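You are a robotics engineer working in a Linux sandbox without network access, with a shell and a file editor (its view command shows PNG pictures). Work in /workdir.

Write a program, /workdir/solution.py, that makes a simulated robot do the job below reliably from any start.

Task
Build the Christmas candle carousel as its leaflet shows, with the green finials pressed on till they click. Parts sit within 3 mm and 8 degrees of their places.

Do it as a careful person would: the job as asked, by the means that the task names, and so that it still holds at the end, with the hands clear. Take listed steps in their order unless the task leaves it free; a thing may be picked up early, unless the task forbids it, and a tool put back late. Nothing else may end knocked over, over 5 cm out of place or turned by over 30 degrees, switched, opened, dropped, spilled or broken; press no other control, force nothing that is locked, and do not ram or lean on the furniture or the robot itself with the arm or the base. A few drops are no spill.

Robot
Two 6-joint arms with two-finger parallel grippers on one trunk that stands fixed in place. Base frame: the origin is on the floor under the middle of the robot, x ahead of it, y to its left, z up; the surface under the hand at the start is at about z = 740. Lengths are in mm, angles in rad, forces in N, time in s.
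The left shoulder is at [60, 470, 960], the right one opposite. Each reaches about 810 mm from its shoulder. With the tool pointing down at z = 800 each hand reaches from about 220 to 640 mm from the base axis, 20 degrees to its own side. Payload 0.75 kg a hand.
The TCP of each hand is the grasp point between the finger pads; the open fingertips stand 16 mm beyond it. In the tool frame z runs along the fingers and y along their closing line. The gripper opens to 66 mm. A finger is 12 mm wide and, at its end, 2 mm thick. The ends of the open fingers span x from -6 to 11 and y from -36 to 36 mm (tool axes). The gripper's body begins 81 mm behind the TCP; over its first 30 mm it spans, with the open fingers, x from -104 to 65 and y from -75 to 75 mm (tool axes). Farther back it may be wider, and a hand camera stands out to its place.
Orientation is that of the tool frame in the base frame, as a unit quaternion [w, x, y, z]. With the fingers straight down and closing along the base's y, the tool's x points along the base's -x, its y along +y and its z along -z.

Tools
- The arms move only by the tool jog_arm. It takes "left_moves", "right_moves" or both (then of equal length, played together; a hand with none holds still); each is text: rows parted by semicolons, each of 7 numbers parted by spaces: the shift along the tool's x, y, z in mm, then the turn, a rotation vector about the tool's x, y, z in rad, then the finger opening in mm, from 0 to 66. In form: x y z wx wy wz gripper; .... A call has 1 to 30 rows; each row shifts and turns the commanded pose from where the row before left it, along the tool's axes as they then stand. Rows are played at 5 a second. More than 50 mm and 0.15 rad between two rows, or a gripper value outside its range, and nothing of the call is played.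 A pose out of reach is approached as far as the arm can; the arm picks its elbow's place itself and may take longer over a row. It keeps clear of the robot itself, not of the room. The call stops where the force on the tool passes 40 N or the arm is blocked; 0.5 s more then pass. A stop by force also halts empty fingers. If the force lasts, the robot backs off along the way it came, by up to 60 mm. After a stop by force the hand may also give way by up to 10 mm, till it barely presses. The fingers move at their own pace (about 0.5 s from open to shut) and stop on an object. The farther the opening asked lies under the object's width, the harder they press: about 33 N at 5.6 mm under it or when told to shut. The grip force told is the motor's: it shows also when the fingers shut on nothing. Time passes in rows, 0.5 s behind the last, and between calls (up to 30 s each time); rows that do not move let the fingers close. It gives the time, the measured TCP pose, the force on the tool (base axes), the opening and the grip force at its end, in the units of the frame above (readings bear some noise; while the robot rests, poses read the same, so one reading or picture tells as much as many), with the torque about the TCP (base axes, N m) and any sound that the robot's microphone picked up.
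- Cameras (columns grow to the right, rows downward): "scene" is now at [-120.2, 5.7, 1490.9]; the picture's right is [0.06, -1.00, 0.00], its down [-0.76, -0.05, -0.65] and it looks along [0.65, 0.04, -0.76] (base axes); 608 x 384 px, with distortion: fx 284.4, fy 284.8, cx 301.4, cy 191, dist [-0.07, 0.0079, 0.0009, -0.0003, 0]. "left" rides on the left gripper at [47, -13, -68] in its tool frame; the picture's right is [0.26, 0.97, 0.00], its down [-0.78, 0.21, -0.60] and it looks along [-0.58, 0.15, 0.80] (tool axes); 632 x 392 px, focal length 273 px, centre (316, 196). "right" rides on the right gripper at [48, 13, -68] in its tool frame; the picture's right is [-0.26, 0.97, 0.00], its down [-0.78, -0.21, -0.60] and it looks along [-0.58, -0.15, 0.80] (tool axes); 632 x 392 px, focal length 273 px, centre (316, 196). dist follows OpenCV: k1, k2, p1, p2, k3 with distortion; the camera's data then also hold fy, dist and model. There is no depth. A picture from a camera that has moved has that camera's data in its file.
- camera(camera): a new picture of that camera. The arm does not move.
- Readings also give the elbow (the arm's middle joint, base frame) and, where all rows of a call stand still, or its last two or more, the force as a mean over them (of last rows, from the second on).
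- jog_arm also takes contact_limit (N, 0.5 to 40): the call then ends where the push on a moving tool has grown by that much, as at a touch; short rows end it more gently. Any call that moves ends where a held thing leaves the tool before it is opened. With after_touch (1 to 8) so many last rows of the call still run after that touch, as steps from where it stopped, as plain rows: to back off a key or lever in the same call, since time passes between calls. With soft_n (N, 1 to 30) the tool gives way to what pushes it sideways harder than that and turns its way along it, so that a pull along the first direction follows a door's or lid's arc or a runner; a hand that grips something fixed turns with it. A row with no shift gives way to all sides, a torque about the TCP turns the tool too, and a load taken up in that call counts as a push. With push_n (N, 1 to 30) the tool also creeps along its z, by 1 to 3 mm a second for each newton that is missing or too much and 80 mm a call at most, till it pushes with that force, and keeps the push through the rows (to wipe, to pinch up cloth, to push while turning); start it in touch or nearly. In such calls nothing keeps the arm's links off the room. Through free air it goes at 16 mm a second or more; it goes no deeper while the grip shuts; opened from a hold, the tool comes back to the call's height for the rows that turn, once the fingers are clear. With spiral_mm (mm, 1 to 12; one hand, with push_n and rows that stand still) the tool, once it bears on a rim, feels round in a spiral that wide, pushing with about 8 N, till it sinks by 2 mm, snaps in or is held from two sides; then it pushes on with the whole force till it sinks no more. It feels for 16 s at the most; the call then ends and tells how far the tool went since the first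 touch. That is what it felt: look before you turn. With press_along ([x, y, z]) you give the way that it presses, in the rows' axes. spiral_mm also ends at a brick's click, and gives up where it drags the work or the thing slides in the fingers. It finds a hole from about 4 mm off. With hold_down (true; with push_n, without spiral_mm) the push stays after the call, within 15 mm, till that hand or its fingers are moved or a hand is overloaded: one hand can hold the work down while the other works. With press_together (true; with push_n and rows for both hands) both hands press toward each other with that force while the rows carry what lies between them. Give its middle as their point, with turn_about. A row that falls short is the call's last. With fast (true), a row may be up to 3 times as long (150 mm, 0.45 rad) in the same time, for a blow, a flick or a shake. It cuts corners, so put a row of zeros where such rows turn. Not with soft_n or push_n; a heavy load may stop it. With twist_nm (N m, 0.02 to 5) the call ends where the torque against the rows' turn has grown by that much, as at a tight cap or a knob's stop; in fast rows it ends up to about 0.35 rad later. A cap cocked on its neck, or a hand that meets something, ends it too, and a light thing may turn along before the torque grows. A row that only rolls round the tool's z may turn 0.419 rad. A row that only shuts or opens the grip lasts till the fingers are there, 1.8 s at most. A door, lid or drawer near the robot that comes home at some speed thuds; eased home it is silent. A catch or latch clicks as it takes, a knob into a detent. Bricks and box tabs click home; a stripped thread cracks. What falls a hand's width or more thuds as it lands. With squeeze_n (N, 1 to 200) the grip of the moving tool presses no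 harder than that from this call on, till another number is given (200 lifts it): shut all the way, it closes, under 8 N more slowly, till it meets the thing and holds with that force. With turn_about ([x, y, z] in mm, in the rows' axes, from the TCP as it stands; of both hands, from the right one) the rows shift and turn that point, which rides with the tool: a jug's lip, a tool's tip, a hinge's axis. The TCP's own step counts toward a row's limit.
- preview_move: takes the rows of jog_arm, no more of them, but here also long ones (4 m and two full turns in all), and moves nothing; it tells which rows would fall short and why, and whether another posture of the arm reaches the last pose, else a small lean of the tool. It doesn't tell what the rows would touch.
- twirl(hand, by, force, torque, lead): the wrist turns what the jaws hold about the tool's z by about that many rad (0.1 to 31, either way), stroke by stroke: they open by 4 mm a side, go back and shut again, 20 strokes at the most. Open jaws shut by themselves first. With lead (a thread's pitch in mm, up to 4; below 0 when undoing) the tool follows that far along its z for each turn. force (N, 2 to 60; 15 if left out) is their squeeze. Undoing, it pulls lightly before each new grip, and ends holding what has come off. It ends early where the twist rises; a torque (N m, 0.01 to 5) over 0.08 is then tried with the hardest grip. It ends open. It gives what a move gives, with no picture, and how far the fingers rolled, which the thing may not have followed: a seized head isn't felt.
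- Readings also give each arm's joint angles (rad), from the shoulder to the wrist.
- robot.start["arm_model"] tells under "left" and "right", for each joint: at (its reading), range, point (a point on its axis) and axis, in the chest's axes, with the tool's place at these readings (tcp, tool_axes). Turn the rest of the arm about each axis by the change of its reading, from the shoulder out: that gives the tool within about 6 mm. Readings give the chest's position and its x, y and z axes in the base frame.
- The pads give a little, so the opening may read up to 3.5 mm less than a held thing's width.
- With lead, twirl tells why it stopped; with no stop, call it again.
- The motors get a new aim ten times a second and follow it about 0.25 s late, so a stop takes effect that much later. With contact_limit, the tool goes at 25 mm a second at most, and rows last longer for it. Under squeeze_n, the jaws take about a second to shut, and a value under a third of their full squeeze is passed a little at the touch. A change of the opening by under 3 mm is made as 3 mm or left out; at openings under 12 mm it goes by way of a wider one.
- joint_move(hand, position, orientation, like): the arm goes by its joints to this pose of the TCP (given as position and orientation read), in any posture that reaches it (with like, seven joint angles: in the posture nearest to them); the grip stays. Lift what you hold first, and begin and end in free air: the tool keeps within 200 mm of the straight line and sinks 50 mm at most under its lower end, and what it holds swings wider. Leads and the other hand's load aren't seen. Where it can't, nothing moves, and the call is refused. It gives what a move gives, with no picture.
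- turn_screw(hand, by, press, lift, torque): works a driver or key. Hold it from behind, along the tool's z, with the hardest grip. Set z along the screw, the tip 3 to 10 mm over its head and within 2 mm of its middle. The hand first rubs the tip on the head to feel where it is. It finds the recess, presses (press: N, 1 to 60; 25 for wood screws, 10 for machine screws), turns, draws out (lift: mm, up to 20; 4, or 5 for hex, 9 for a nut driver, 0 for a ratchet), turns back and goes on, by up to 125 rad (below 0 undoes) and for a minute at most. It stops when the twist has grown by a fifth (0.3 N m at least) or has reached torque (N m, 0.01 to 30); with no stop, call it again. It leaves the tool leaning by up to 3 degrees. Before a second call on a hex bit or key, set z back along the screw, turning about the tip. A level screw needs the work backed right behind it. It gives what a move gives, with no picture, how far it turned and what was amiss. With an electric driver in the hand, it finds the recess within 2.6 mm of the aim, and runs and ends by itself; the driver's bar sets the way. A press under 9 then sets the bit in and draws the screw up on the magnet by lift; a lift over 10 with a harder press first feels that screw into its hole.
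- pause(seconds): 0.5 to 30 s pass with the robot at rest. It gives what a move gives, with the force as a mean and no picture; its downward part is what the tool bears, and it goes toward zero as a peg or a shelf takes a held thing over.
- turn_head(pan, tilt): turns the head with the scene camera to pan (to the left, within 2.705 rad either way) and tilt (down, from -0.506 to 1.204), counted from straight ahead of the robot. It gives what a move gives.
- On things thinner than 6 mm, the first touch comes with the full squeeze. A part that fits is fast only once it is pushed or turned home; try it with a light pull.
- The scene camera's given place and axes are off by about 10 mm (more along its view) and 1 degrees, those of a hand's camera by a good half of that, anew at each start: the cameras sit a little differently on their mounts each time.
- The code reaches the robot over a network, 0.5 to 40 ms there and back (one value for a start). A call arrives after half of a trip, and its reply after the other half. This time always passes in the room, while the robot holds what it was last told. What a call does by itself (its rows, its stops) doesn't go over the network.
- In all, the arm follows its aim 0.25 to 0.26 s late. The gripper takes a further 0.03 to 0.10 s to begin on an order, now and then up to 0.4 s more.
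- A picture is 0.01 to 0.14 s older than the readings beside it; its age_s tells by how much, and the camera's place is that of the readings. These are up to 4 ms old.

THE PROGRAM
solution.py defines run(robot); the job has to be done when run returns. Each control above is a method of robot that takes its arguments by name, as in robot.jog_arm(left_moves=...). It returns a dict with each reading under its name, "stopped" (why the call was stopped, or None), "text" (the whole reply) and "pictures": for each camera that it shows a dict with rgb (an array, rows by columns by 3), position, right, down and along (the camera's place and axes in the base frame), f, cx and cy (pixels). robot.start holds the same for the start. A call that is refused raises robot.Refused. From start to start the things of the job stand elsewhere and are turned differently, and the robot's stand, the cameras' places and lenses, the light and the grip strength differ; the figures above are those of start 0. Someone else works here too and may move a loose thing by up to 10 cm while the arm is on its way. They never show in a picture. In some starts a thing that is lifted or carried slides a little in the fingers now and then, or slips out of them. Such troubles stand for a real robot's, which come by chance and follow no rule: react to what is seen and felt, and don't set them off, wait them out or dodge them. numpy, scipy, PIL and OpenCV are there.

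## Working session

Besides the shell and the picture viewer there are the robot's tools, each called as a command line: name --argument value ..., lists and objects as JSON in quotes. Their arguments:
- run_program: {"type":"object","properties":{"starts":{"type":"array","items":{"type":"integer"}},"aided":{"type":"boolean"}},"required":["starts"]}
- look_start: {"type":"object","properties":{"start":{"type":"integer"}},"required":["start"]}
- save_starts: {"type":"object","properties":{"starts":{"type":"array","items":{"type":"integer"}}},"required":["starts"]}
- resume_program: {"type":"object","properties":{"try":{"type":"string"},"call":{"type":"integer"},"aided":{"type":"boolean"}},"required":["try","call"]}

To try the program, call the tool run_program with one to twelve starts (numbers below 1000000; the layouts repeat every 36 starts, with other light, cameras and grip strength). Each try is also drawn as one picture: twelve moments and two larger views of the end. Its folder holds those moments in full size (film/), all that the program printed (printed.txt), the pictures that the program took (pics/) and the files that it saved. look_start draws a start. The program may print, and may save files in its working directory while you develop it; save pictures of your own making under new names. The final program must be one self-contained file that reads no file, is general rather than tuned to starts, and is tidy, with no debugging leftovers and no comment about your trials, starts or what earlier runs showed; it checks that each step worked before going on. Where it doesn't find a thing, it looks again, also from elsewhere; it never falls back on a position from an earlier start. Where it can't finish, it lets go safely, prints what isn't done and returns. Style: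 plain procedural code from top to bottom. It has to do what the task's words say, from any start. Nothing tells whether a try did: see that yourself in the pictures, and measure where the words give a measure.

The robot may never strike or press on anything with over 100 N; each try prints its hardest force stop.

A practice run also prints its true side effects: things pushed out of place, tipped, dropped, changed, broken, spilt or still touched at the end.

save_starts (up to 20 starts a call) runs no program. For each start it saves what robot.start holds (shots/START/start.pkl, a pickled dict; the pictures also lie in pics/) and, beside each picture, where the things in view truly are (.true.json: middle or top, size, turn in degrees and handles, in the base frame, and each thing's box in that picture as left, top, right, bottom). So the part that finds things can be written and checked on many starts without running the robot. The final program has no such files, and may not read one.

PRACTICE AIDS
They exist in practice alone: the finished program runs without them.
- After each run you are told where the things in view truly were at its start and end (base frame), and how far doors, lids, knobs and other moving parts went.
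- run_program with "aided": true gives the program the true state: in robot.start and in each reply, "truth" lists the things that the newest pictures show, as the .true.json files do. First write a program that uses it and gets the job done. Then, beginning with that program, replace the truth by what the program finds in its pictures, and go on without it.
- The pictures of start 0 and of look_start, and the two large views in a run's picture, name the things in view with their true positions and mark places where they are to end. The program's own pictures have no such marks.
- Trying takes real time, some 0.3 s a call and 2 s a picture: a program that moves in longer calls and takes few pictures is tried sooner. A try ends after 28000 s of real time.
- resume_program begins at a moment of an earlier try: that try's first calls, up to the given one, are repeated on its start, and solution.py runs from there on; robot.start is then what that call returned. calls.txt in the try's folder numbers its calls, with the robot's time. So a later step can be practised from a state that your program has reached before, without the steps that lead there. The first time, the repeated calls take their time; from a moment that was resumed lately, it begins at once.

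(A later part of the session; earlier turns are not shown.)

```bash
cd /workdir && cat src/z_main.py src/k_skills.py
```

```text
# ---------------------------------------------------------------- the job

STEPS = ('platform', 'singer', 'pillar', 'cross', 'finial', 'candle', 'rotor')


def find_base(reach, spins):
    """Looks for the base from above and from the side; returns the views."""
    base = the('base')
    views = [view_of(heart(base), (240, 280, 330, 400), slope, ignored=carousel()) for slope in (1.3, 0.7)]
    if not track(views, base, reach, spins):
        base.pop('goal', None)
        if not (track(views, base, 120, np.arange(-0.7, 0.8, 0.1)) and track(views, base, 12, (-0.1, 0, 0.1))):
            raise Trouble('the base is not to be found')
    return views


def find_board(flat):
    """If a part by this board is in doubt, looks whether the board was pushed; then all parts by it are in doubt."""
    near = [part for part in resting(*carousel()) if part['kind'] in STEPS and distances(heart(part), [flat]) < 100]
    if all(part['sure'] for part in near):
        return
    for part in near:
        if distances(heart(part) * [1, 1, 0] + [0, 0, TABLE_TOP], [flat]) < 1:
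            hang(part, flat, world(part))
    before = flat['T']
    views = [view_of(heart(flat), (270, 310, 360, 420), slope, ignored=near) for slope in (1.3, 0.8)]
    if not track(views, flat, 45, (-0.1, -0.05, 0, 0.05, 0.1)):
        track(views, flat, 120, np.arange(-0.5, 0.6, 0.1))
    dbg('board moved', flat['kind'], between(before, flat['T']))
    if length(between(before, flat['T']) * [1, 1, 0, 0, 0, 100]) < 3:
        flat['T'] = before
    else:
        for part in near:
            part['sure'] = False


def handy_pose(base):
    """A pose near the base's own that is nearer to the robot and has the far cup turned toward one of the arms: toward
    the left one, which serves the rack, if that can reach it."""
    moves = np.array([(-way * np.cos(a), way * np.sin(a), 0) for way, a in grid((0, 20, 36), np.arange(-0.9, 1, 0.15))])
    passed = base['T'][:3, 3] + [0, 0, 9] + np.multiply.outer((0.3, 0.6, 1), moves)
    gaps = distances(passed, resting(base)).min(0) - 104.6
    T = shift(moves[np.argmin(moves[:, 0] - 8 * np.minimum(gaps, 6) - 0.2 * gaps)]) @ base['T']
    from_left, from_right = (length((T[:3, 3] - arm['shoulder'])[:2]) for arm in ARMS)
    wanted = 0.47 if from_left < max(665, from_right + 30) else -0.47
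    return T @ rz(np.clip(wrap(wanted - heading(T[:3, 0]), np.pi / 2), -0.46, 0.46))


def turn_base():
    """Turns the base a little and draws it nearer by a cup, or the hand could not get at the far cup."""
    base = the('base')
    goal = base.setdefault('goal', handy_pose(base))
    cups = [node(shift([x, y, 18.3]), None, base, kind='cup') for x, y in CUPS]
    for _ in range(4):
        off = between(goal, base['T'])
        dbg('base off', off)
        if length(off[:2]) < 7 and abs(off[5]) < 0.03:
            return
        ways = np.array([length(((goal - base['T']) @ cup['T'])[:3, 3]) for cup in cups])
        drag(*easiest(cups, -3 * ways / ways.max()), goal @ inverse(base['T']))
        find_base(45, np.sign(off[5]) * np.arange(-0.15, 0.5, 0.05))
        goal = base.setdefault('goal', handy_pose(base))


def note_if_seated(part, seat):
    """Tells whether a part was seen on the seat, and then notes that it belongs to the carousel."""
    part['seated'] = part['sure'] and sits(part, seat)
    if part['seated']:
        hang(part, seat['parent'], world(part))
        part['seat'] = seat
    return part['seated']


def carry(arm, take, put):
    """Takes a part from one place to another. A hold at which this fails is shunned from then on."""
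    part = take['place']
    FAILED_HOLDS.append(take['tool'])
    pick(arm, take)
    FAILED_HOLDS[-1] = put['tool']
    set_down(arm, put)
    if put['place']['gates'] and not part['sure']:
        raise Trouble('the %s does not sit right' % part['kind'])
    FAILED_HOLDS.pop()


def fasten_finials():
    """Presses the finials on their pins, the newest first, till each was heard to click."""
    finials = sorted(in_place('finial'), key=lambda finial: finial['presses'])
    for finial in finials[:1] + finials:
        if clicks() < len(finials):
            finial['presses'] += 1
            press_home(finial)
    if clicks() < len(finials):
        raise Trouble('a finial does not click')


def loose_parts(kind):
    """The parts of a kind that are yet to be set, all of them seen closely."""
    for _ in range(8):
        hunt([kind], heart(the('base')), [])
        doubtful = [part for part in every(kind) if not part['sure']]
        if not doubtful:
            return [part for part in every(kind) if not part['seated']]
        examine(doubtful[0])
    raise Trouble('a %s is not to be seen clearly' % kind)


def hemmed_in_finials():
    """The finials so near the base that the hands could not get at them once the pillars stand."""
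    if all(distances(heart(finial), every('base')) > 90 for finial in every('finial')):
        return []
    finials = loose_parts('finial')
    frame = make_shape(bulk=posts(SOCKETS, 13, 0, 165) + posts([(0, 0)], 60, 0, 165))
    SURROUNDINGS.append(node(the('base')['T'], frame))
    hemmed_in = [finial for finial in finials if holds(finial, finial, every('pillar'))['least'].min() > 3]
    SURROUNDINGS.pop()
    return [finial for finial in hemmed_in if distances(heart(finial), every('base')) < 90]


def bring_out(parts):
    """Lifts one of the parts that lie too near something into the open; tells whether it did."""
    chosen = next(filter(None, map(plan_rescue, parts)), None)
    if chosen:
        rescue(*chosen)
        find_board(the('rack'))
    return bool(chosen)


def advance(kind):
    """Makes one move that brings a part of this kind nearer to its seat."""
    if kind == 'pillar' and len(free_seats(kind)) == 2:
        finials = hemmed_in_finials()
        aside = plan_aside(finials, seats('pillar'))
        if aside:
            carry(*aside)
        if aside or bring_out(finials):
            return
    parts, seat = loose_parts(kind), free_seats(kind)[0]
    if any(note_if_seated(part, seat) for part in parts):
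        return
    chosen = plan(parts, seat)
    if chosen is None and bring_out(parts):
        return
    chosen = chosen or next(filter(None, map(plan_clearing, parts)), None)
    if chosen is None:
        for part in parts:
            part['sure'] = False
        raise Trouble('there is no way to set a %s' % kind)
    carry(*chosen)
    note_if_seated(chosen[1]['place'], seat)


def inspect():
    """Looks whether the parts that were set, and are not held fast by now, still sit; tells whether all do."""
    for flat in every('rack') + every('board'):
        with suppress(Trouble):
            find_board(flat)
    views, seated = find_base(12, (0,)), [part for part in THINGS if part['seated']]
    latest = max((part['kind'] for part in seated), key=STEPS.index, default=None)
    fast = latest == 'finial' and clicks() >= len(in_place('finial'))
    for part in seated:
        dbg('inspect', part['kind'], support(views, part))
        if part['kind'] in (latest, 'candle') and not fast and support(views, part) < 0.3:
            part['sure'] = False
            examine(part)
            note_if_seated(part, part['seat'])
    return all(part['seated'] for part in seated)


def free_hands():
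    """Puts down what a hand still holds, notes what it has lost, and draws both hands back."""
    for arm in ARMS:
        part = arm['held']
        if part is not None and arm['width'] <= EMPTY:
            fallen = tool_at(arm, arm['q']) @ part['T']
            hang(part, None, standing_on(part['kind'], fallen, floor_under(fallen[:3, 3])))
            arm['held'] = None
        elif part is not None:
            glide(arm, rise(headroom(part['home'])) @ tool_at(arm, arm['q']), 4.0)
            part['width'] = arm['width'] + 1
            find_in_hand([look(arm)], part)
            if the('base')['share'] < 0.5:
                find_base(12, (0,))
            park(other_arm(arm))
            set_down(arm, plan_held(arm, free_seats(part['kind'])[:1] if part['kind'] == undone()[0] else []))
    for arm in ARMS:
        get_clear(arm)
        park(arm)


def undone():
    return [kind for kind in STEPS if len(in_place(kind)) < KINDS[kind]['count']]


def build(robot):
    """Works through the leaflet's steps; after any trouble it frees the hands and looks the work over."""
    stalls, upset = [], False
    for _ in range(150):
        dbg_save('s%d' % _)
        try:
            if upset or not undone():
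                free_hands()
                upset = False
                if inspect() and not undone():
                    return free_hands()
            elif undone()[0] == 'platform':
                turn_base()
            if undone():
                advance(undone()[0])
            fasten_finials()
        except (Trouble, robot.Refused) as refusal:
            dbg('TROUBLE', refusal)
            upset = True
            stalls.append(sum(part['seated'] for part in THINGS))
            if stalls.count(stalls[-1]) > 10:
                raise
    raise Trouble('the work does not come to an end')


def give_up(robot):
    """Sets down what the hands hold, where they are if it goes no other way, and draws them back."""
    with suppress(Trouble, robot.Refused):
        free_hands()
    for arm in ARMS:
        with suppress(Trouble, robot.Refused):
            if arm['held'] is not None:
                T = tool_at(arm, arm['q'])
                glide(arm, rise(TABLE_TOP - T[2, 3]) @ T, 5.0, contact_limit=12)
                let_go(arm, arm['width'] + 8, None, tool_at(arm, arm['q']) @ arm['held']['T'])
            park(arm)


def run(robot):
    try:
        try:
            survey(robot)
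        except Trouble as refusal:
            dbg('TROUBLE in survey', refusal)
            free_hands()
            survey(robot)
        dbg_save('found')
        build(robot)
    except (Trouble, robot.Refused) as trouble:
        print('Stopped because %s.' % trouble)
        give_up(robot)
    for kind in undone():
        print('Not done: %s, %d of %d in place.' % (kind, len(in_place(kind)), KINDS[kind]['count']))
    if clicks() < len(in_place('finial')):
        print('Not done: only %d of the finials clicked.' % clicks())
# ---------------------------------------------------------------- taking and setting parts

def approach(arm, hold):
    """Brings the open fingers round the part, checking on the way that it is where it was seen."""
    part, views = hold['place'], []
    period, seen = HANDLING[part['kind']]['period'], world(part)
    watched = owner_of(part)
    park(other_arm(arm))
    grip(arm, hold['opening'])
    travel(arm, joints_for(arm, hold['tool'] @ rise(-BACK_OFF), hold['bent']))
    watched['sure'] = False
    for short in (20, 0):
        jog(arm, np.zeros((1, 6)))
        views.append(look(arm))
        fit(views, [watched], [loosely(watched, 1.2, 0.8, 0.02, 0.02)], backdrop(), (8, 5, 3, 2))
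        pose = facing(world(part), seen, period)
        dbg('approach', part['kind'], support(views[-1:], watched), between(seen, pose))
        dbg_draw('approach', views[-1:], [watched])
        if support(views[-1:], watched) < 0.3 or length((pose - seen)[:3, 3]) > 4:
            back_off(arm, 25 - short)
            raise Trouble('the %s is not where it was' % part['kind'])
        miss = settle(arm, pose @ inverse(seen) @ hold['tool'] @ rise(-short), 4.0)
    if miss > 3.5:
        back_off(arm)
        raise Trouble('the fingers did not get round the %s' % part['kind'])


def back_off(arm, by=BACK_OFF):
    glide(arm, tool_at(arm, arm['q']) @ rise(-by))


def pick(arm, hold):
    part = hold['place']
    approach(arm, hold)
    grip(arm, 0)
    part.setdefault('home', node(world(part), gates=HANDLING[part['kind']]['gates']))
    hang(part, node(tool_at(arm, arm['q'])), world(part))
    arm['held'] = part
    part.update(seated=False, width=min(hold['width'], arm['width'] + 1))
    dbg('gripped', arm['width'], hold['width'], part['T'][:3, 3])
    check_grip(arm)
    glide(arm, rise(headroom(part)) @ tool_at(arm, arm['q']), 5.0)
    check_grip(arm)


def drag(arm, hold, motion):
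    """Grips a thing and slides it over what it rests on."""
    approach(arm, hold)
    grip(arm, 0)
    aim = goal = motion @ tool_at(arm, arm['q'])
    for _ in range(3):
        glide(arm, aim, 4.0)
        miss = between(tool_at(arm, arm['q']), goal)
        dbg('  drag miss', miss, arm['width'])
        aim = shift(np.clip(0.6 * goal[:3, :3] @ miss[:3], -3, 3) * [1, 1, 0]) @ aim
    thing = hold['place']['parent']
    hang(thing, None, motion @ world(thing))
    grip(arm, hold['opening'])
    back_off(arm)


def rescue(arm, take, put):
    """Lifts a part by a lump, however it then lies in the fingers, and lays it down elsewhere."""
    part = take['place']['parent']
    FAILED_HOLDS.append(take['tool'])
    pick(arm, dict(take, place=part, width=take['opening']))
    part['rescues'] += 1
    travel(arm, joints_for(arm, rise(headroom(put['place'])) @ put['tool'], put['bent']))
    settle(arm, put['tool'], 4.0)
    check_grip(arm)
    let_go(arm, take['opening'], None, put['tool'] @ part['T'])


def post_watcher(arm, hold):
    """Sends the other hand to watch the place from the side; tells whether there was room for it."""
    at, place, watcher = hold['tool'], hold['place'], other_arm(arm)
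    stops = joints_for(arm, np.array([at, at @ rise(-BACK_OFF), rise(headroom(place) + 20) @ at]), hold['bent'])
    others = [bulk for q in stops for bulk in arm_bulk(arm, q)]
    middle = apply(world(place), arm['held']['shape']['middle'])
    ranges = arm['held']['shape']['reach'] + np.array([110, 145, 180, 220, 270])
    sights = apply(world(place), [(0, 0, 12), (0, 0, 30)])
    past_finger = 0.9 * (arm['held']['kind'] == 'finial')
    sideways = heading(at[:3, 1]) + grid((0, np.pi), (-past_finger, past_finger)).sum(1)
    try:
        travel(watcher, viewpoint(watcher, middle, ranges, 0.5, sideways, others, [place['parent']], sights))
    except Trouble:
        return False
    grip(watcher, 66)
    return True


def carousel():
    return [thing for thing in THINGS if among(the('base'), lineage(thing))]


def in_hand(part):
    """A held part with the spread of its pose, as fit wants it: it turns most easily between the pads."""
    back = part['T'][:3, :3].T
    axes = np.block([[back, back @ np.cross(np.eye(3), part['T'][:3, 3] - [PAD_X, 0, 10]).T], [0 * back, back]])
    return part, axes @ np.diag(np.square([2, 1, 2, 0.03, 0.08, 0.03])) @ axes.T


def find_in_hand(views, part):
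    """Finds how a part lies in the fingers after it has slid: a little in any way, or else far along its axis."""
    start, pads = part['T'], shift([PAD_X, 0, 10])
    trials = [(support(views, part) + 0.05, start)]
    near = shift(grid((-6, 0, 6), [0], (-6, 0, 6))) @ start
    far = start @ rise(-np.arange(14, part['shape']['reach'], 7))
    for slides in (near, far):
        for T in (pads @ ry(np.arange(-0.6, 0.7, 0.2)) @ inverse(pads) @ slides[:, None]).reshape(-1, 4, 4):
            part['T'] = T
            fit(views, [part], [in_hand(part)], backdrop() + [part['parent']], (9, 6, 3, 2))
            trials.append((support(views, part) - 0.008 * min(length((part['T'] - start)[:3, 3]), 22), part['T']))
        score, part['T'] = max(trials, key=lambda trial: trial[0])
        dbg('in hand', trials[0][0], max(t[0] for t in trials[1:]), between(start, part['T']))
        if score > 0.5:
            break


def measure(arms, part, place):
    """Fits the part and the place where it is to go to new pictures from these arms, the working one first."""
    views = [look(arm) for arm in arms]
    tools, held = [view['parent'] for view in views], arms[0]['held'] is part
    others = [thing for thing in carousel() if thing is not part]
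    for thing in others:
        if thing['seated']:
            home = facing(world(thing['seat']), world(thing), ANY_TURN)
            thing['T'] = thing['T'] @ twist(0.5 * between(world(thing), home))
    for attempt in range(4):
        before = part['T']
        free = [(tool, TOOL_DOUBT) for tool in tools] + [loosely(the('base'), 2, 0.1, 0.001, 0.02)]
        free += [loosely(thing, 0.6, 0.4, 0.006, 0.1) for thing in others
                 if thing['kind'] in ('platform', 'pillar', 'cross')]
        free += [in_hand(part) if held else loosely(part, 2, 2, 0.04, 0.1)]
        fit(views, [part, tools[0]] + others, free, backdrop(), (9, 6, 4, 3, 2))
        if held and attempt == 0 and part['share'] < 0.6:
            find_in_hand(views, part)
        if length((part['T'] - before)[:3, 3]) < 1.2:
            break
    if place['parent'] is not None and max(thing['share'] for thing in every('base') + in_place('cross')) < 0.5:
        raise Trouble('the base is not where it was')
    arms[0]['trim'] = tools[0]['T'] @ inverse(tool_at(arms[0], arms[0]['q'])) @ arms[0]['trim']
    dbg('measure', part['kind'], attempt, part['share'], 'base', the('base')['share'], 'off', offset(part, place), 'F', dbg_force(arms[0]))
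    dbg_draw('measure', views, [part] + carousel())
    return views


def feel_way(arm, seated, start, gate, radius):
    """Lowers the tool through a gate, circling where the part first touches so that it does not stick on the rim."""
    heights = np.linspace(start, max(gate - 8, 1), 28 if radius else 8)
    touching = np.clip(2 - np.abs(heights - gate + 3.5) / 2, 0, 1)
    circling = ring(radius, 7)[np.arange(len(heights)) % 7] * touching[:, None]
    follow(arm, joints_for(arm, shift(np.c_[circling, heights]) @ seated, wrist_bent(arm, arm['q'])))


def feed(arms, part, place):
    """Lowers the held part onto its place, lining it up before each gate."""
    arm, jams = arms[0], 0
    for _ in range(8 + 10 * len(place['gates'])):
        check_grip(arm)
        measure(arms, part, place)
        goal = facing(world(place), world(part), HANDLING[part['kind']]['period'])
        seated = goal @ inverse(part['T'])
        aside, height = length((world(part) - goal)[:2, 3]), (world(part) - goal)[2, 3]
        gate = max([gate for gate in place['gates'] if height > gate - 2.5 or aside > 4], default=0)
        if not gate and (place['gates'] or height < 11):
            glide(arm, rise(-1) @ seated, 2.5)
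            dbg('down', (tool_at(arm, arm['q']) - seated)[:3, 3], dbg_force(arm))
            return goal
        if height < gate + 1:
            jams += 1
            glide(arm, rise(gate + 4 - height) @ tool_at(arm, arm['q']), 3.0)
            glide(arm, rise(gate + 8) @ seated, 3.0)
        elif height > gate + 11 or aside > 2.5:
            glide(arm, rise(gate + 5.5) @ seated, 3.0)
        else:
            feel_way(arm, seated, height - 0.5, gate, min(1.2 * jams, 2))
    raise Trouble('the %s does not go in' % part['kind'])


def set_down(arm, hold):
    """Carries the held part to its place and feeds it in, and looks whether it rests there."""
    part, place = arm['held'], hold['place']
    travel(arm, joints_for(arm, rise(headroom(place)) @ hold['tool'], hold['bent']))
    arms = [arm] + [other_arm(arm)] * post_watcher(arm, hold)
    let_go(arm, hold['opening'], place['parent'], feed(arms, part, place))
    views = measure(arms, part, place)
    part['sure'] = support(views, part) > 0.3 and sits(part, place)
    dbg('RESULT', part['kind'], part['sure'], support(views, part), offset(part, place))
    park(other_arm(arm))


def let_go(arm, opening, parent, T):
    hang(arm['held'], parent, T)
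    arm['held'] = None
    grip(arm, opening)
    back_off(arm)


def clicks():
    """How many catches were heard to take and not to let go again."""
    return SOUNDS.count('snap') + SOUNDS.count('click') - SOUNDS.count('pop')


def press(arm, T, point):
    """Pushes straight down with a point of the tool at T, ever harder, till it clicks. Each joint is sent as far
    beyond its place as it gives under the push, so that the hand does not wander off sideways."""
    aim, bent, before = T, wrist_bent(arm, arm['q']), clicks()
    for push in range(0, 34, 3):
        q = joints_for(arm, aim, bent)
        arms = -levers(arm, q, point)[:, 2]
        sag, friction = play_of(arm, q)
        steer(arm, [q + sag + push * arms * GIVE + friction * np.clip(arms / 50, -1, 1)])
        drift = apply(tool_at(arm, arm['q']), point) - apply(T, point)
        dbg('  press', push, drift, dbg_force(arm), between(T, tool_at(arm, arm['q']))[3:] * 1e3)
        aim = shift(-drift * [0.6, 0.6, 0]) @ aim
        if clicks() > before or arm['command'] is None or length(drift) > 9:
            break


def press_home(finial):
    """Lays the fingers on the top of a finial that stands on its pin, and presses it home."""
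    knob = node(rise(120.3), None, finial['parent'], kind='knob')
    arm, hold = easiest([knob], 0, [finial])
    FAILED_HOLDS.append(hold['tool'])
    park(other_arm(arm))
    grip(arm, 4)
    travel(arm, joints_for(arm, rise(headroom(knob)) @ hold['tool'], hold['bent']))
    settle(arm, rise(6) @ hold['tool'], 4.0)
    press(arm, hold['tool'], apply(inverse(hold['tool']) @ world(knob), [0, 0, 24]))
    glide(arm, rise(headroom(knob)) @ hold['tool'], 4.0)
```

```bash
cd /workdir && export OMP_NUM_THREADS=1 && cat lg chk && (timeout 560 python3 dev/mock.py 21_16 fast | tail -5)
```

```text
#!/bin/bash
# lg RUN [from-pattern]
f=$(ls -d /workdir/runs/$(printf %03d ${1%_*})_*start${1#*_})/log.txt
sed -n "/${2:-.}/,\$p" $f | grep -v "^  \|^Trace\|^$\|${X:-settle}" | sed 's/np.float64//g;s/  */ /g;s/\[ /[/g;s/ \]/]/g' | cut -c1-${W:-190}
#!/bin/bash
cd /workdir/runs; grep 'HEARD\|TROUBLE\|STOPPED\|rescue\|clearing' $1_*/log.txt | grep -v 'HEARD snap$' | sed 's/.log.txt//;s/^..._start//;s/  */ /g' | cut -c1-130; for d in $1_*; do echo -n "${d#*start}:$(grep -c 'HEARD snap' $d/log.txt) "; done; echo; date
[c826 v239] END calls 826 robot s 939.00 real 220.73 cpu 221.01
```

```bash
cd /workdir && grep -n "JAM\|TROUBLE\|STOP\|heard" runs/032_start207/printed.txt | cut -c1-170 | tail -40; grep -c . runs/032_start207/printed.txt; tail -30 runs/032_start207/printed.txt | cut -c1-200
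```

```text
2
0.7375 {'B': [1, 0, 0, 1, 1], 'C': [1, 0, 0, 1], 'D': [1, 0, 1, 1], 'E': [0, 0, 1, 1], 'F': [0, 0, 0, 0]}
[c1758 v423] END calls 1758 robot s 2062.40 real 1957.93 cpu 137.44
```

```bash
cd /workdir && X='settle' W=200 ./lg 32_207 | grep -v "^$" | wc -l; X='settle' W=200 ./lg 32_207 | grep -n "TROUBLE\|STOP\|HEARD" | head; X='settle' W=160 ./lg 32_207 | tail -25
```

```text
321
[c1691 v387] measure candle 0 0.81 base 0.66 off [2.66 -1.22 12.63 0.01 0. 0.] F [-7. 4.3 10.2]
[c1694 v389] measure candle 0 0.86 base 0.65 off [-0.12 -0.18 3.31 0.04 -0. 0.] F [-10.7 4.3 5.9]
[c1694 v389] JAM D [-2.11 -2.04 12.62] [-0.13 0.17 3.31] [-0.13 0.72 0.03 0.01 -0. -0.]
[c1699 v391] measure candle 0 0.82 base 0.64 off [-0.07 -2.21 17.32 0.03 -0.02 0.] F [-10.5 4.1 5.6]
[c1702 v393] measure candle 0 0.87 base 0.63 off [-0.34 -0.28 6.29 0.03 0. 0.] F [0.4 2.5 5.2]
[c1707 v395] measure candle 0 0.81 base 0.63 off [-0.26 -3.24 19.43 0.02 0.04 0.] F [-10.2 4.9 6.2]
[c1710 v397] measure candle 0 0.79 base 0.63 off [2.39 -2.06 18.92 0.03 -0.02 0.] F [-4.2 1.2 5.7]
[c1713 v399] measure candle 0 0.79 base 0.66 off [0.12 -0.05 10.62 0.03 -0.01 -0.] F [-10.1 6.6 11.4]
[c1716 v401] measure candle 0 0.78 base 0.61 off [-1.22 -0.88 2.96 0.03 -0. -0.] F [5.6 -0.5 0.6]
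[c1716 v401] JAM E [-0.06 -0.14 10.62] [-0.76 1.29 2.96] [-0.69 -0.12 -0.29 -0. 0. 0.]
[c1721 v403] measure candle 1 0.74 base 0.61 off [1.62 -2.62 17.66 0.03 -0.02 0.] F [-7.8 4. 4.8]
[c1724 v405] measure candle 0 0.82 base 0.67 off [-1.61 -1.59 20.86 0.03 -0.01 0.] F [3.8 -1.4 -9.9]
[c1727 v407] measure candle 0 0.88 base 0.65 off [0.04 -0.09 10.4 0.04 -0.04 -0.] F [-5.9 4. 10.5]
[c1730 v409] measure candle 0 0.91 base 0.65 off [-0.5 -0.67 9.48 0.04 -0.01 -0.] F [5.4 -1.4 -10.1]
[c1730 v409] JAM F [-0.09 -0.06 10.4] [-0.7 0.43 9.49] [0.13 0.18 0.01 0.01 -0.01 0.]
[c1735 v411] measure candle 0 0.88 base 0.69 off [-0.97 -2.92 18.2 0.02 0.01 0.] F [-8.6 4.2 6.4]
[c1738 v413] measure candle 0 0.87 base 0.68 off [0.15 0.41 19.8 0.04 -0.01 -0.] F [1.1 -0.5 5.1]
[c1741 v415] measure candle 0 0.84 base 0.68 off [-1. -0.74 8.13 0.03 0. 0.] F [-4.7 2.7 7.]
[c1746 v417] measure candle 1 0.84 base 0.69 off [0.86 -3.85 17.51 0.03 -0.06 -0.] F [-8.3 4.5 5.9]
[c1749 v419] measure candle 0 0.81 base 0.72 off [-4.46 -1.99 18.21 0.02 0.01 0.] F [-0.9 1.8 -9.1]
[c1752 v421] measure candle 1 0.85 base 0.68 off [-0.27 -0.46 10.3 0.03 -0.04 0.] F [-3.9 5.3 10.5]
[c1755 v423] measure candle 0 0.85 base 0.62 off [-2.11 -0.58 1.12 0.03 0.01 -0.] F [1.3 -1.5 5.5]
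[c1755 v423] JAM B [-0.52 0.08 10.3] [-1.27 1.78 1.12] [-0.61 0.27 0.72 -0. 0.03 -0.]
[c1758 v423] END calls 1758 robot s 2062.40 real 1957.93 cpu 137.44
[c1758 v423] SAVE end
```

View /workdir/runs/032_start207/film.png

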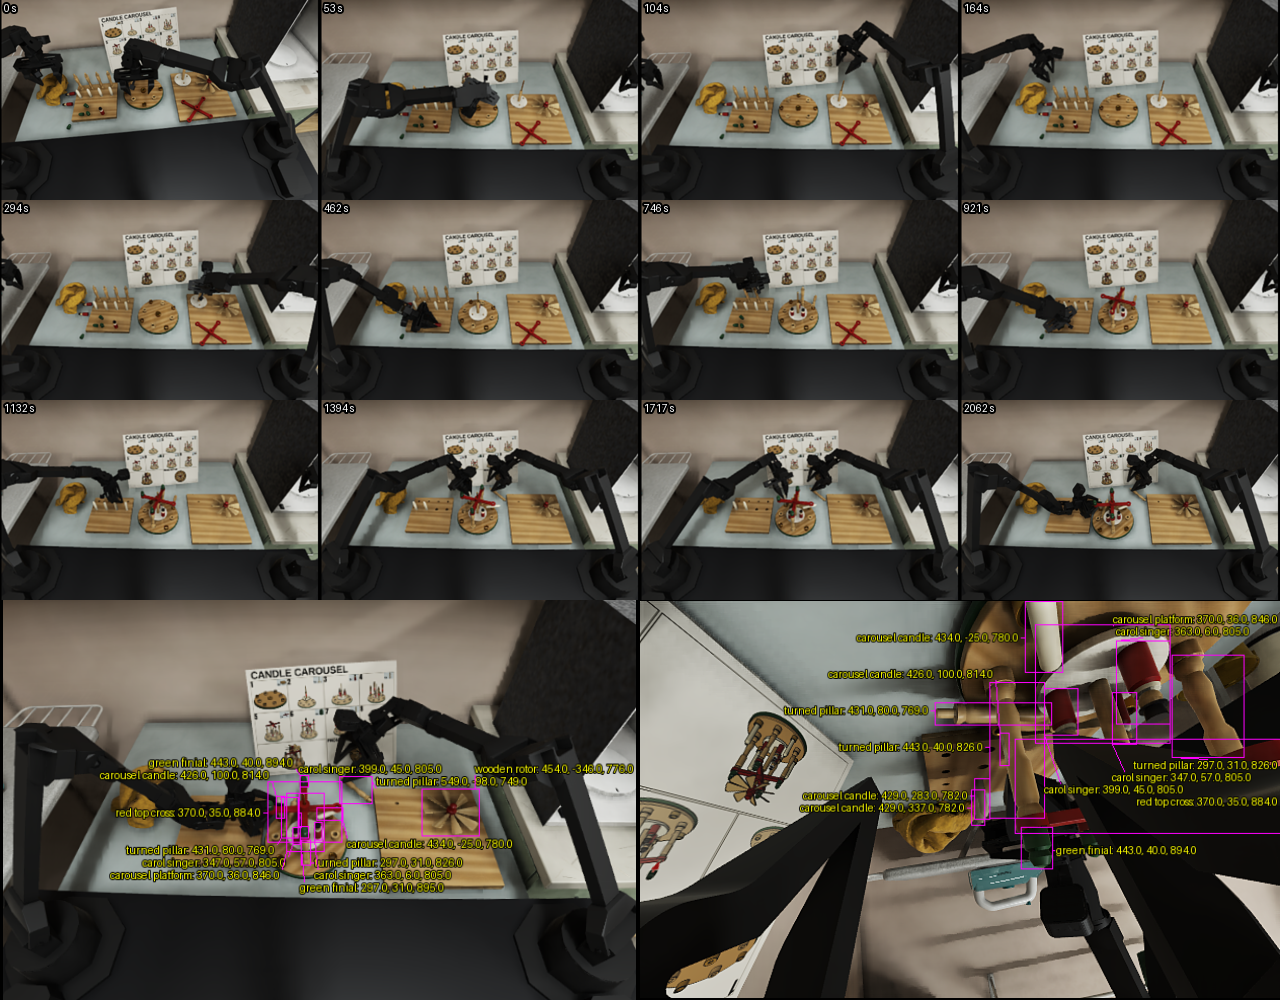

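```bash
cd /workdir && ls runs/ | tail -14; ls runs/031_*207 runs/031_*207/film; X='settle\|measure\|approach' W=160 ./lg 31_207 | grep "RESULT\|SAVE\|TROUBLE\|inspect" | tail -70
```

```text
030_start271
031_start206
031_start207
031_start208
031_start209
031_start210
031_start211
031_start212
031_start216
031_start217
031_start256
031_start292
031_start307
032_start207
runs/031_start207:
calls.txt
film
film.png
log.pkl
log.txt
pics
printed.txt
solution.py

runs/031_start207/film:
00_0s.png
01_48s.png
02_86s.png
03_139s.png
04_249s.png
05_382s.png
06_546s.png
07_747s.png
08_921s.png
09_1133s.png
10_1327s.png
11_1581s.png
[c419 v108] RESULT singer True 0.86 [1.88 -0.55 1.06 0. -0.03 0.]
[c421 v108] SAVE s6
[c461 v122] RESULT singer True 0.80 [-0.5 0.41 -0.03 0. -0.01 0.]
[c462 v122] SAVE s7
[c499 v134] RESULT pillar True 0.85 [-0.23 -0.31 0.31 -0. 0. -0.]
[c501 v134] SAVE s8
[c534 v144] RESULT pillar True 0.82 [0.07 -0.16 -0.21 -0. -0. -0.]
[c535 v144] SAVE s9
[c576 v158] RESULT pillar True 0.87 [0.19 -0.93 -0.15 -0.01 -0. 0.]
[c578 v158] SAVE s10
[c611 v168] RESULT pillar True 0.87 [0.59 -0.35 -0.11 -0. -0. 0.]
[c612 v168] SAVE s11
[c652 v184] RESULT cross True 0.83 [0.23 0.12 0.81 -0. 0. 0.]
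[c653 v184] SAVE s12
[c712 v202] RESULT finial True 0.86 [-0.57 0.13 1.62 -0. -0. 0.]
[c722 v202] SAVE s13
[c756 v212] RESULT finial True 0.89 [1.5 0.43 1.49 0. -0.03 -0.]
[c766 v212] SAVE s14
[c797 v222] RESULT finial True 0.78 [0.43 0.46 1.38 0.01 -0.01 -0.]
[c806 v222] SAVE s15
[c840 v232] RESULT finial True 0.77 [0.19 0.12 1.46 0.01 -0.03 0.]
[c848 v232] SAVE s16
[c887 v246] RESULT candle True 0.91 [-0.11 -0.14 -0.27 0. 0. -0.]
[c888 v246] SAVE s17
[c936 v264] RESULT candle True 0.87 [0.17 -0.15 0.05 -0. 0. 0.]
[c937 v264] SAVE s18
[c1018 v302] TROUBLE the candle does not go in
[c1018 v302] SAVE s19
[c1046 v315] RESULT candle True 0.89 [-0.11 0.13 -0.76 0. 0.01 0.]
[c1062 v319] inspect pillar 0.84
[c1062 v319] inspect pillar 0.70
[c1062 v319] inspect pillar 0.71
[c1062 v319] inspect pillar 0.86
[c1062 v319] inspect candle 0.74
[c1062 v319] inspect platform 0.69
[c1062 v319] inspect singer 0.77
[c1062 v319] inspect singer 0.73
[c1062 v319] inspect singer 0.66
[c1062 v319] inspect cross 0.80
[c1062 v319] inspect finial 0.47
[c1062 v319] inspect finial 0.75
[c1062 v319] inspect finial 0.71
[c1062 v319] inspect finial 0.61
[c1089 v329] RESULT candle True 0.79 [-0.32 0.06 -0.93 0. -0. -0.]
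[c1090 v329] SAVE s20
[c1130 v343] RESULT candle True 0.90 [-0.51 0.27 -0.32 -0. 0. -0.]
[c1131 v343] SAVE s21
[c1161 v353] RESULT candle True 0.87 [0.34 0.43 0.18 -0. -0. 0.]
[c1162 v353] SAVE s22
[c1201 v365] RESULT rotor True 0.75 [-0.24 -0.18 0.03 0. -0. 0.]
[c1202 v365] SAVE s23
[c1210 v367] inspect pillar 0.79
[c1210 v367] inspect pillar 0.71
[c1210 v367] inspect pillar 0.66
[c1210 v367] inspect pillar 0.81
[c1210 v367] inspect candle 0.60
[c1210 v367] inspect candle 0.35
[c1210 v367] inspect candle 0.41
[c1210 v367] inspect candle 0.81
[c1210 v367] inspect platform 0.66
[c1210 v367] inspect singer 0.80
[c1210 v367] inspect singer 0.75
[c1210 v367] inspect singer 0.63
[c1210 v367] inspect cross 0.72
[c1210 v367] inspect finial 0.38
[c1210 v367] inspect finial 0.67
[c1210 v367] inspect finial 0.55
[c1210 v367] inspect finial 0.63
[c1210 v367] inspect rotor 0.70
[c1211 v367] SAVE end
```

View /workdir/runs/031_start207/film.png

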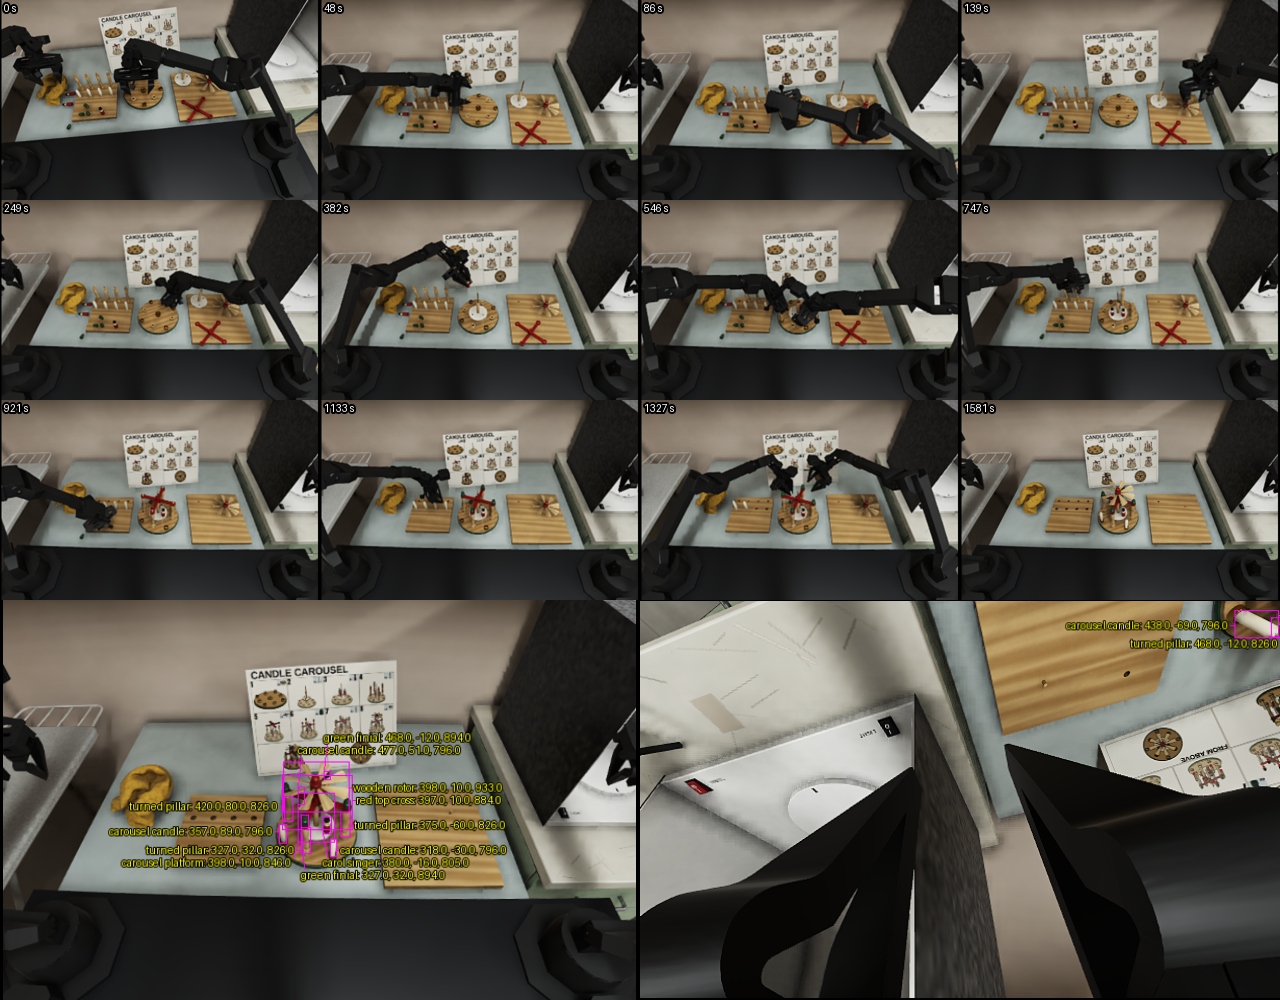

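```bash
cd /workdir && X='settle\|approach' W=170 ./lg 31_207 'SAVE s18' | head -50
```

```text
[c937 v264] SAVE s18
[c937 v264] plan candle total [0.98 1.1 1.26] direct [0.98 1.1 1.26] pick [0.11 0.13 0.15] seat [0.31 inf]
[c937 v264] hold candle left at [429. 230. 745.] lean 0 grasp 12 alpha 30 bent 1 open 30.00 cost 0.30
[c937 v264] hold candle left at [475. 54. 759.] lean 0 grasp 12 alpha 30 bent 1 open 30.00 cost 0.31
[c950 v266] gripped 12.70 14 [31.71 0.31 56.3]
[c959 v268] measure candle 1 0.86 base 0.87 off [-0.15 -0.69 27.44 0.01 -0.02 0.] F [-19.9 13.3 0.9]
[c962 v270] measure candle 0 0.88 base 0.86 off [-0.05 -1.06 16.58 -0. 0. 0.] F [-17.2 13.8 0.6]
[c965 v272] measure candle 0 0.84 base 0.87 off [0.1 -0. 10. -0.01 0. 0.] F [10.1 -4.8 10.7]
[c969 v274] measure candle 0 0.88 base 0.87 off [-0.1 -0.11 21.13 0.01 -0.01 0.] F [23.2 -17.3 -3.5]
[c972 v276] measure candle 1 0.86 base 0.84 off [-0.06 0.74 10.76 -0.01 0.02 -0.] F [5.7 -2.1 11.1]
[c976 v278] measure candle 0 0.89 base 0.87 off [-0.59 0.25 21.77 -0.01 0.01 0.] F [22.8 -16.2 -2.6]
[c979 v280] measure candle 1 0.81 base 0.85 off [-0.34 0.88 9.91 0. -0. 0.] F [2. 0.9 9.9]
[c983 v282] measure candle 1 0.89 base 0.88 off [0.37 1.59 21.96 0.01 -0. -0.] F [18.6 -12. -5.]
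[c986 v284] measure candle 0 0.85 base 0.86 off [0.07 0.49 10.41 0.01 -0.01 -0.] F [-13.4 10.2 7.6]
[c990 v286] measure candle 0 0.88 base 0.87 off [0.26 -0.15 19.32 0.01 -0.01 0.] F [0.5 0.7 -7.9]
[c993 v288] measure candle 0 0.87 base 0.85 off [-0.08 1.73 10.85 0.01 -0.01 0.] F [0.6 0.4 8.9]
[c997 v290] measure candle 0 0.91 base 0.87 off [-1.06 0.87 21.13 -0.01 0.03 -0.] F [16.9 -11.6 -5.5]
[c1000 v292] measure candle 0 0.91 base 0.87 off [-0.82 4.64 12.42 0.01 0. 0.] F [-10.6 8. 7.3]
[c1004 v294] measure candle 0 0.90 base 0.87 off [0.2 2.75 22.09 0. 0.01 0.] F [22.3 -15.1 -4.3]
[c1007 v296] measure candle 0 0.88 base 0.88 off [0.26 2.8 22.93 0.01 0. -0.] F [3.4 -3.3 -3.8]
[c1010 v298] measure candle 0 0.86 base 0.85 off [-0.23 1.88 17.71 0. 0. 0.] F [-6.5 3.7 3.3]
[c1013 v300] measure candle 0 0.88 base 0.87 off [-0.99 4.25 12.42 0.01 -0. 0.] F [-5. 4.6 9.5]
[c1017 v302] measure candle 0 0.86 base 0.87 off [-0.25 1.17 22.32 0. 0. 0.] F [23.5 -15.4 -2.9]
[c1018 v302] TROUBLE the candle does not go in
[c1018 v302] SAVE s19
[c1020 v303] in hand 0.77 0.76 [0. 0. 0. 0. -0. 0.]
[c1021 v303] hold candle left at [355. 91. 759.] lean 0 grasp 0 alpha 33 bent 1 open 29.70 cost 0.21
[c1028 v305] measure candle 1 0.90 base 0.87 off [0.02 0.5 26.55 0.01 0.01 -0.] F [2.6 -1.5 4.1]
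[c1031 v307] measure candle 0 0.92 base 0.87 off [0. 0.53 16.8 0. 0. 0.] F [1.5 -1.5 3.4]
[c1034 v309] measure candle 1 0.95 base 0.84 off [0.48 0.6 10.72 -0.01 0.02 0.] F [-0.3 0.5 12.2]
[c1038 v311] measure candle 0 0.93 base 0.86 off [0.61 0.17 20.14 0. 0. -0.] F [10. -9.5 -5.6]
[c1041 v313] measure candle 0 0.95 base 0.84 off [-0.75 -0.24 3.99 0. 0.01 0.] F [-3.8 3.2 3.]
[c1042 v313] down [-0.27 -0.39 -1.22] [-0.6 1.6 5.4]
[c1046 v315] measure candle 0 0.94 base 0.85 off [-0.11 0.13 -0.76 0. 0.01 0.] F [9.6 -8.4 -6.6]
[c1046 v315] RESULT candle True 0.89 [-0.11 0.13 -0.76 0. 0.01 0.]
[c1054 v317] track board [(0.94), (0.94)] [392.83 -286.53 757.27] by [-0.95 0.15 -0.45]
[c1054 v317] board moved board [-0.95 0.16 -0.46 -0. -0. 0.]
[c1062 v319] track base [(0.87), (0.86)] [395.54 12.26 756.74] by [-0.19 0.09 -0.17]
[c1062 v319] inspect pillar 0.84
[c1062 v319] inspect pillar 0.70
[c1062 v319] inspect pillar 0.71
[c1062 v319] inspect pillar 0.86
[c1062 v319] inspect candle 0.74
[c1062 v319] inspect platform 0.69
[c1062 v319] inspect singer 0.77
[c1062 v319] inspect singer 0.73
[c1062 v319] inspect singer 0.66
[c1062 v319] inspect cross 0.80
[c1062 v319] inspect finial 0.47
[c1062 v319] inspect finial 0.75
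```

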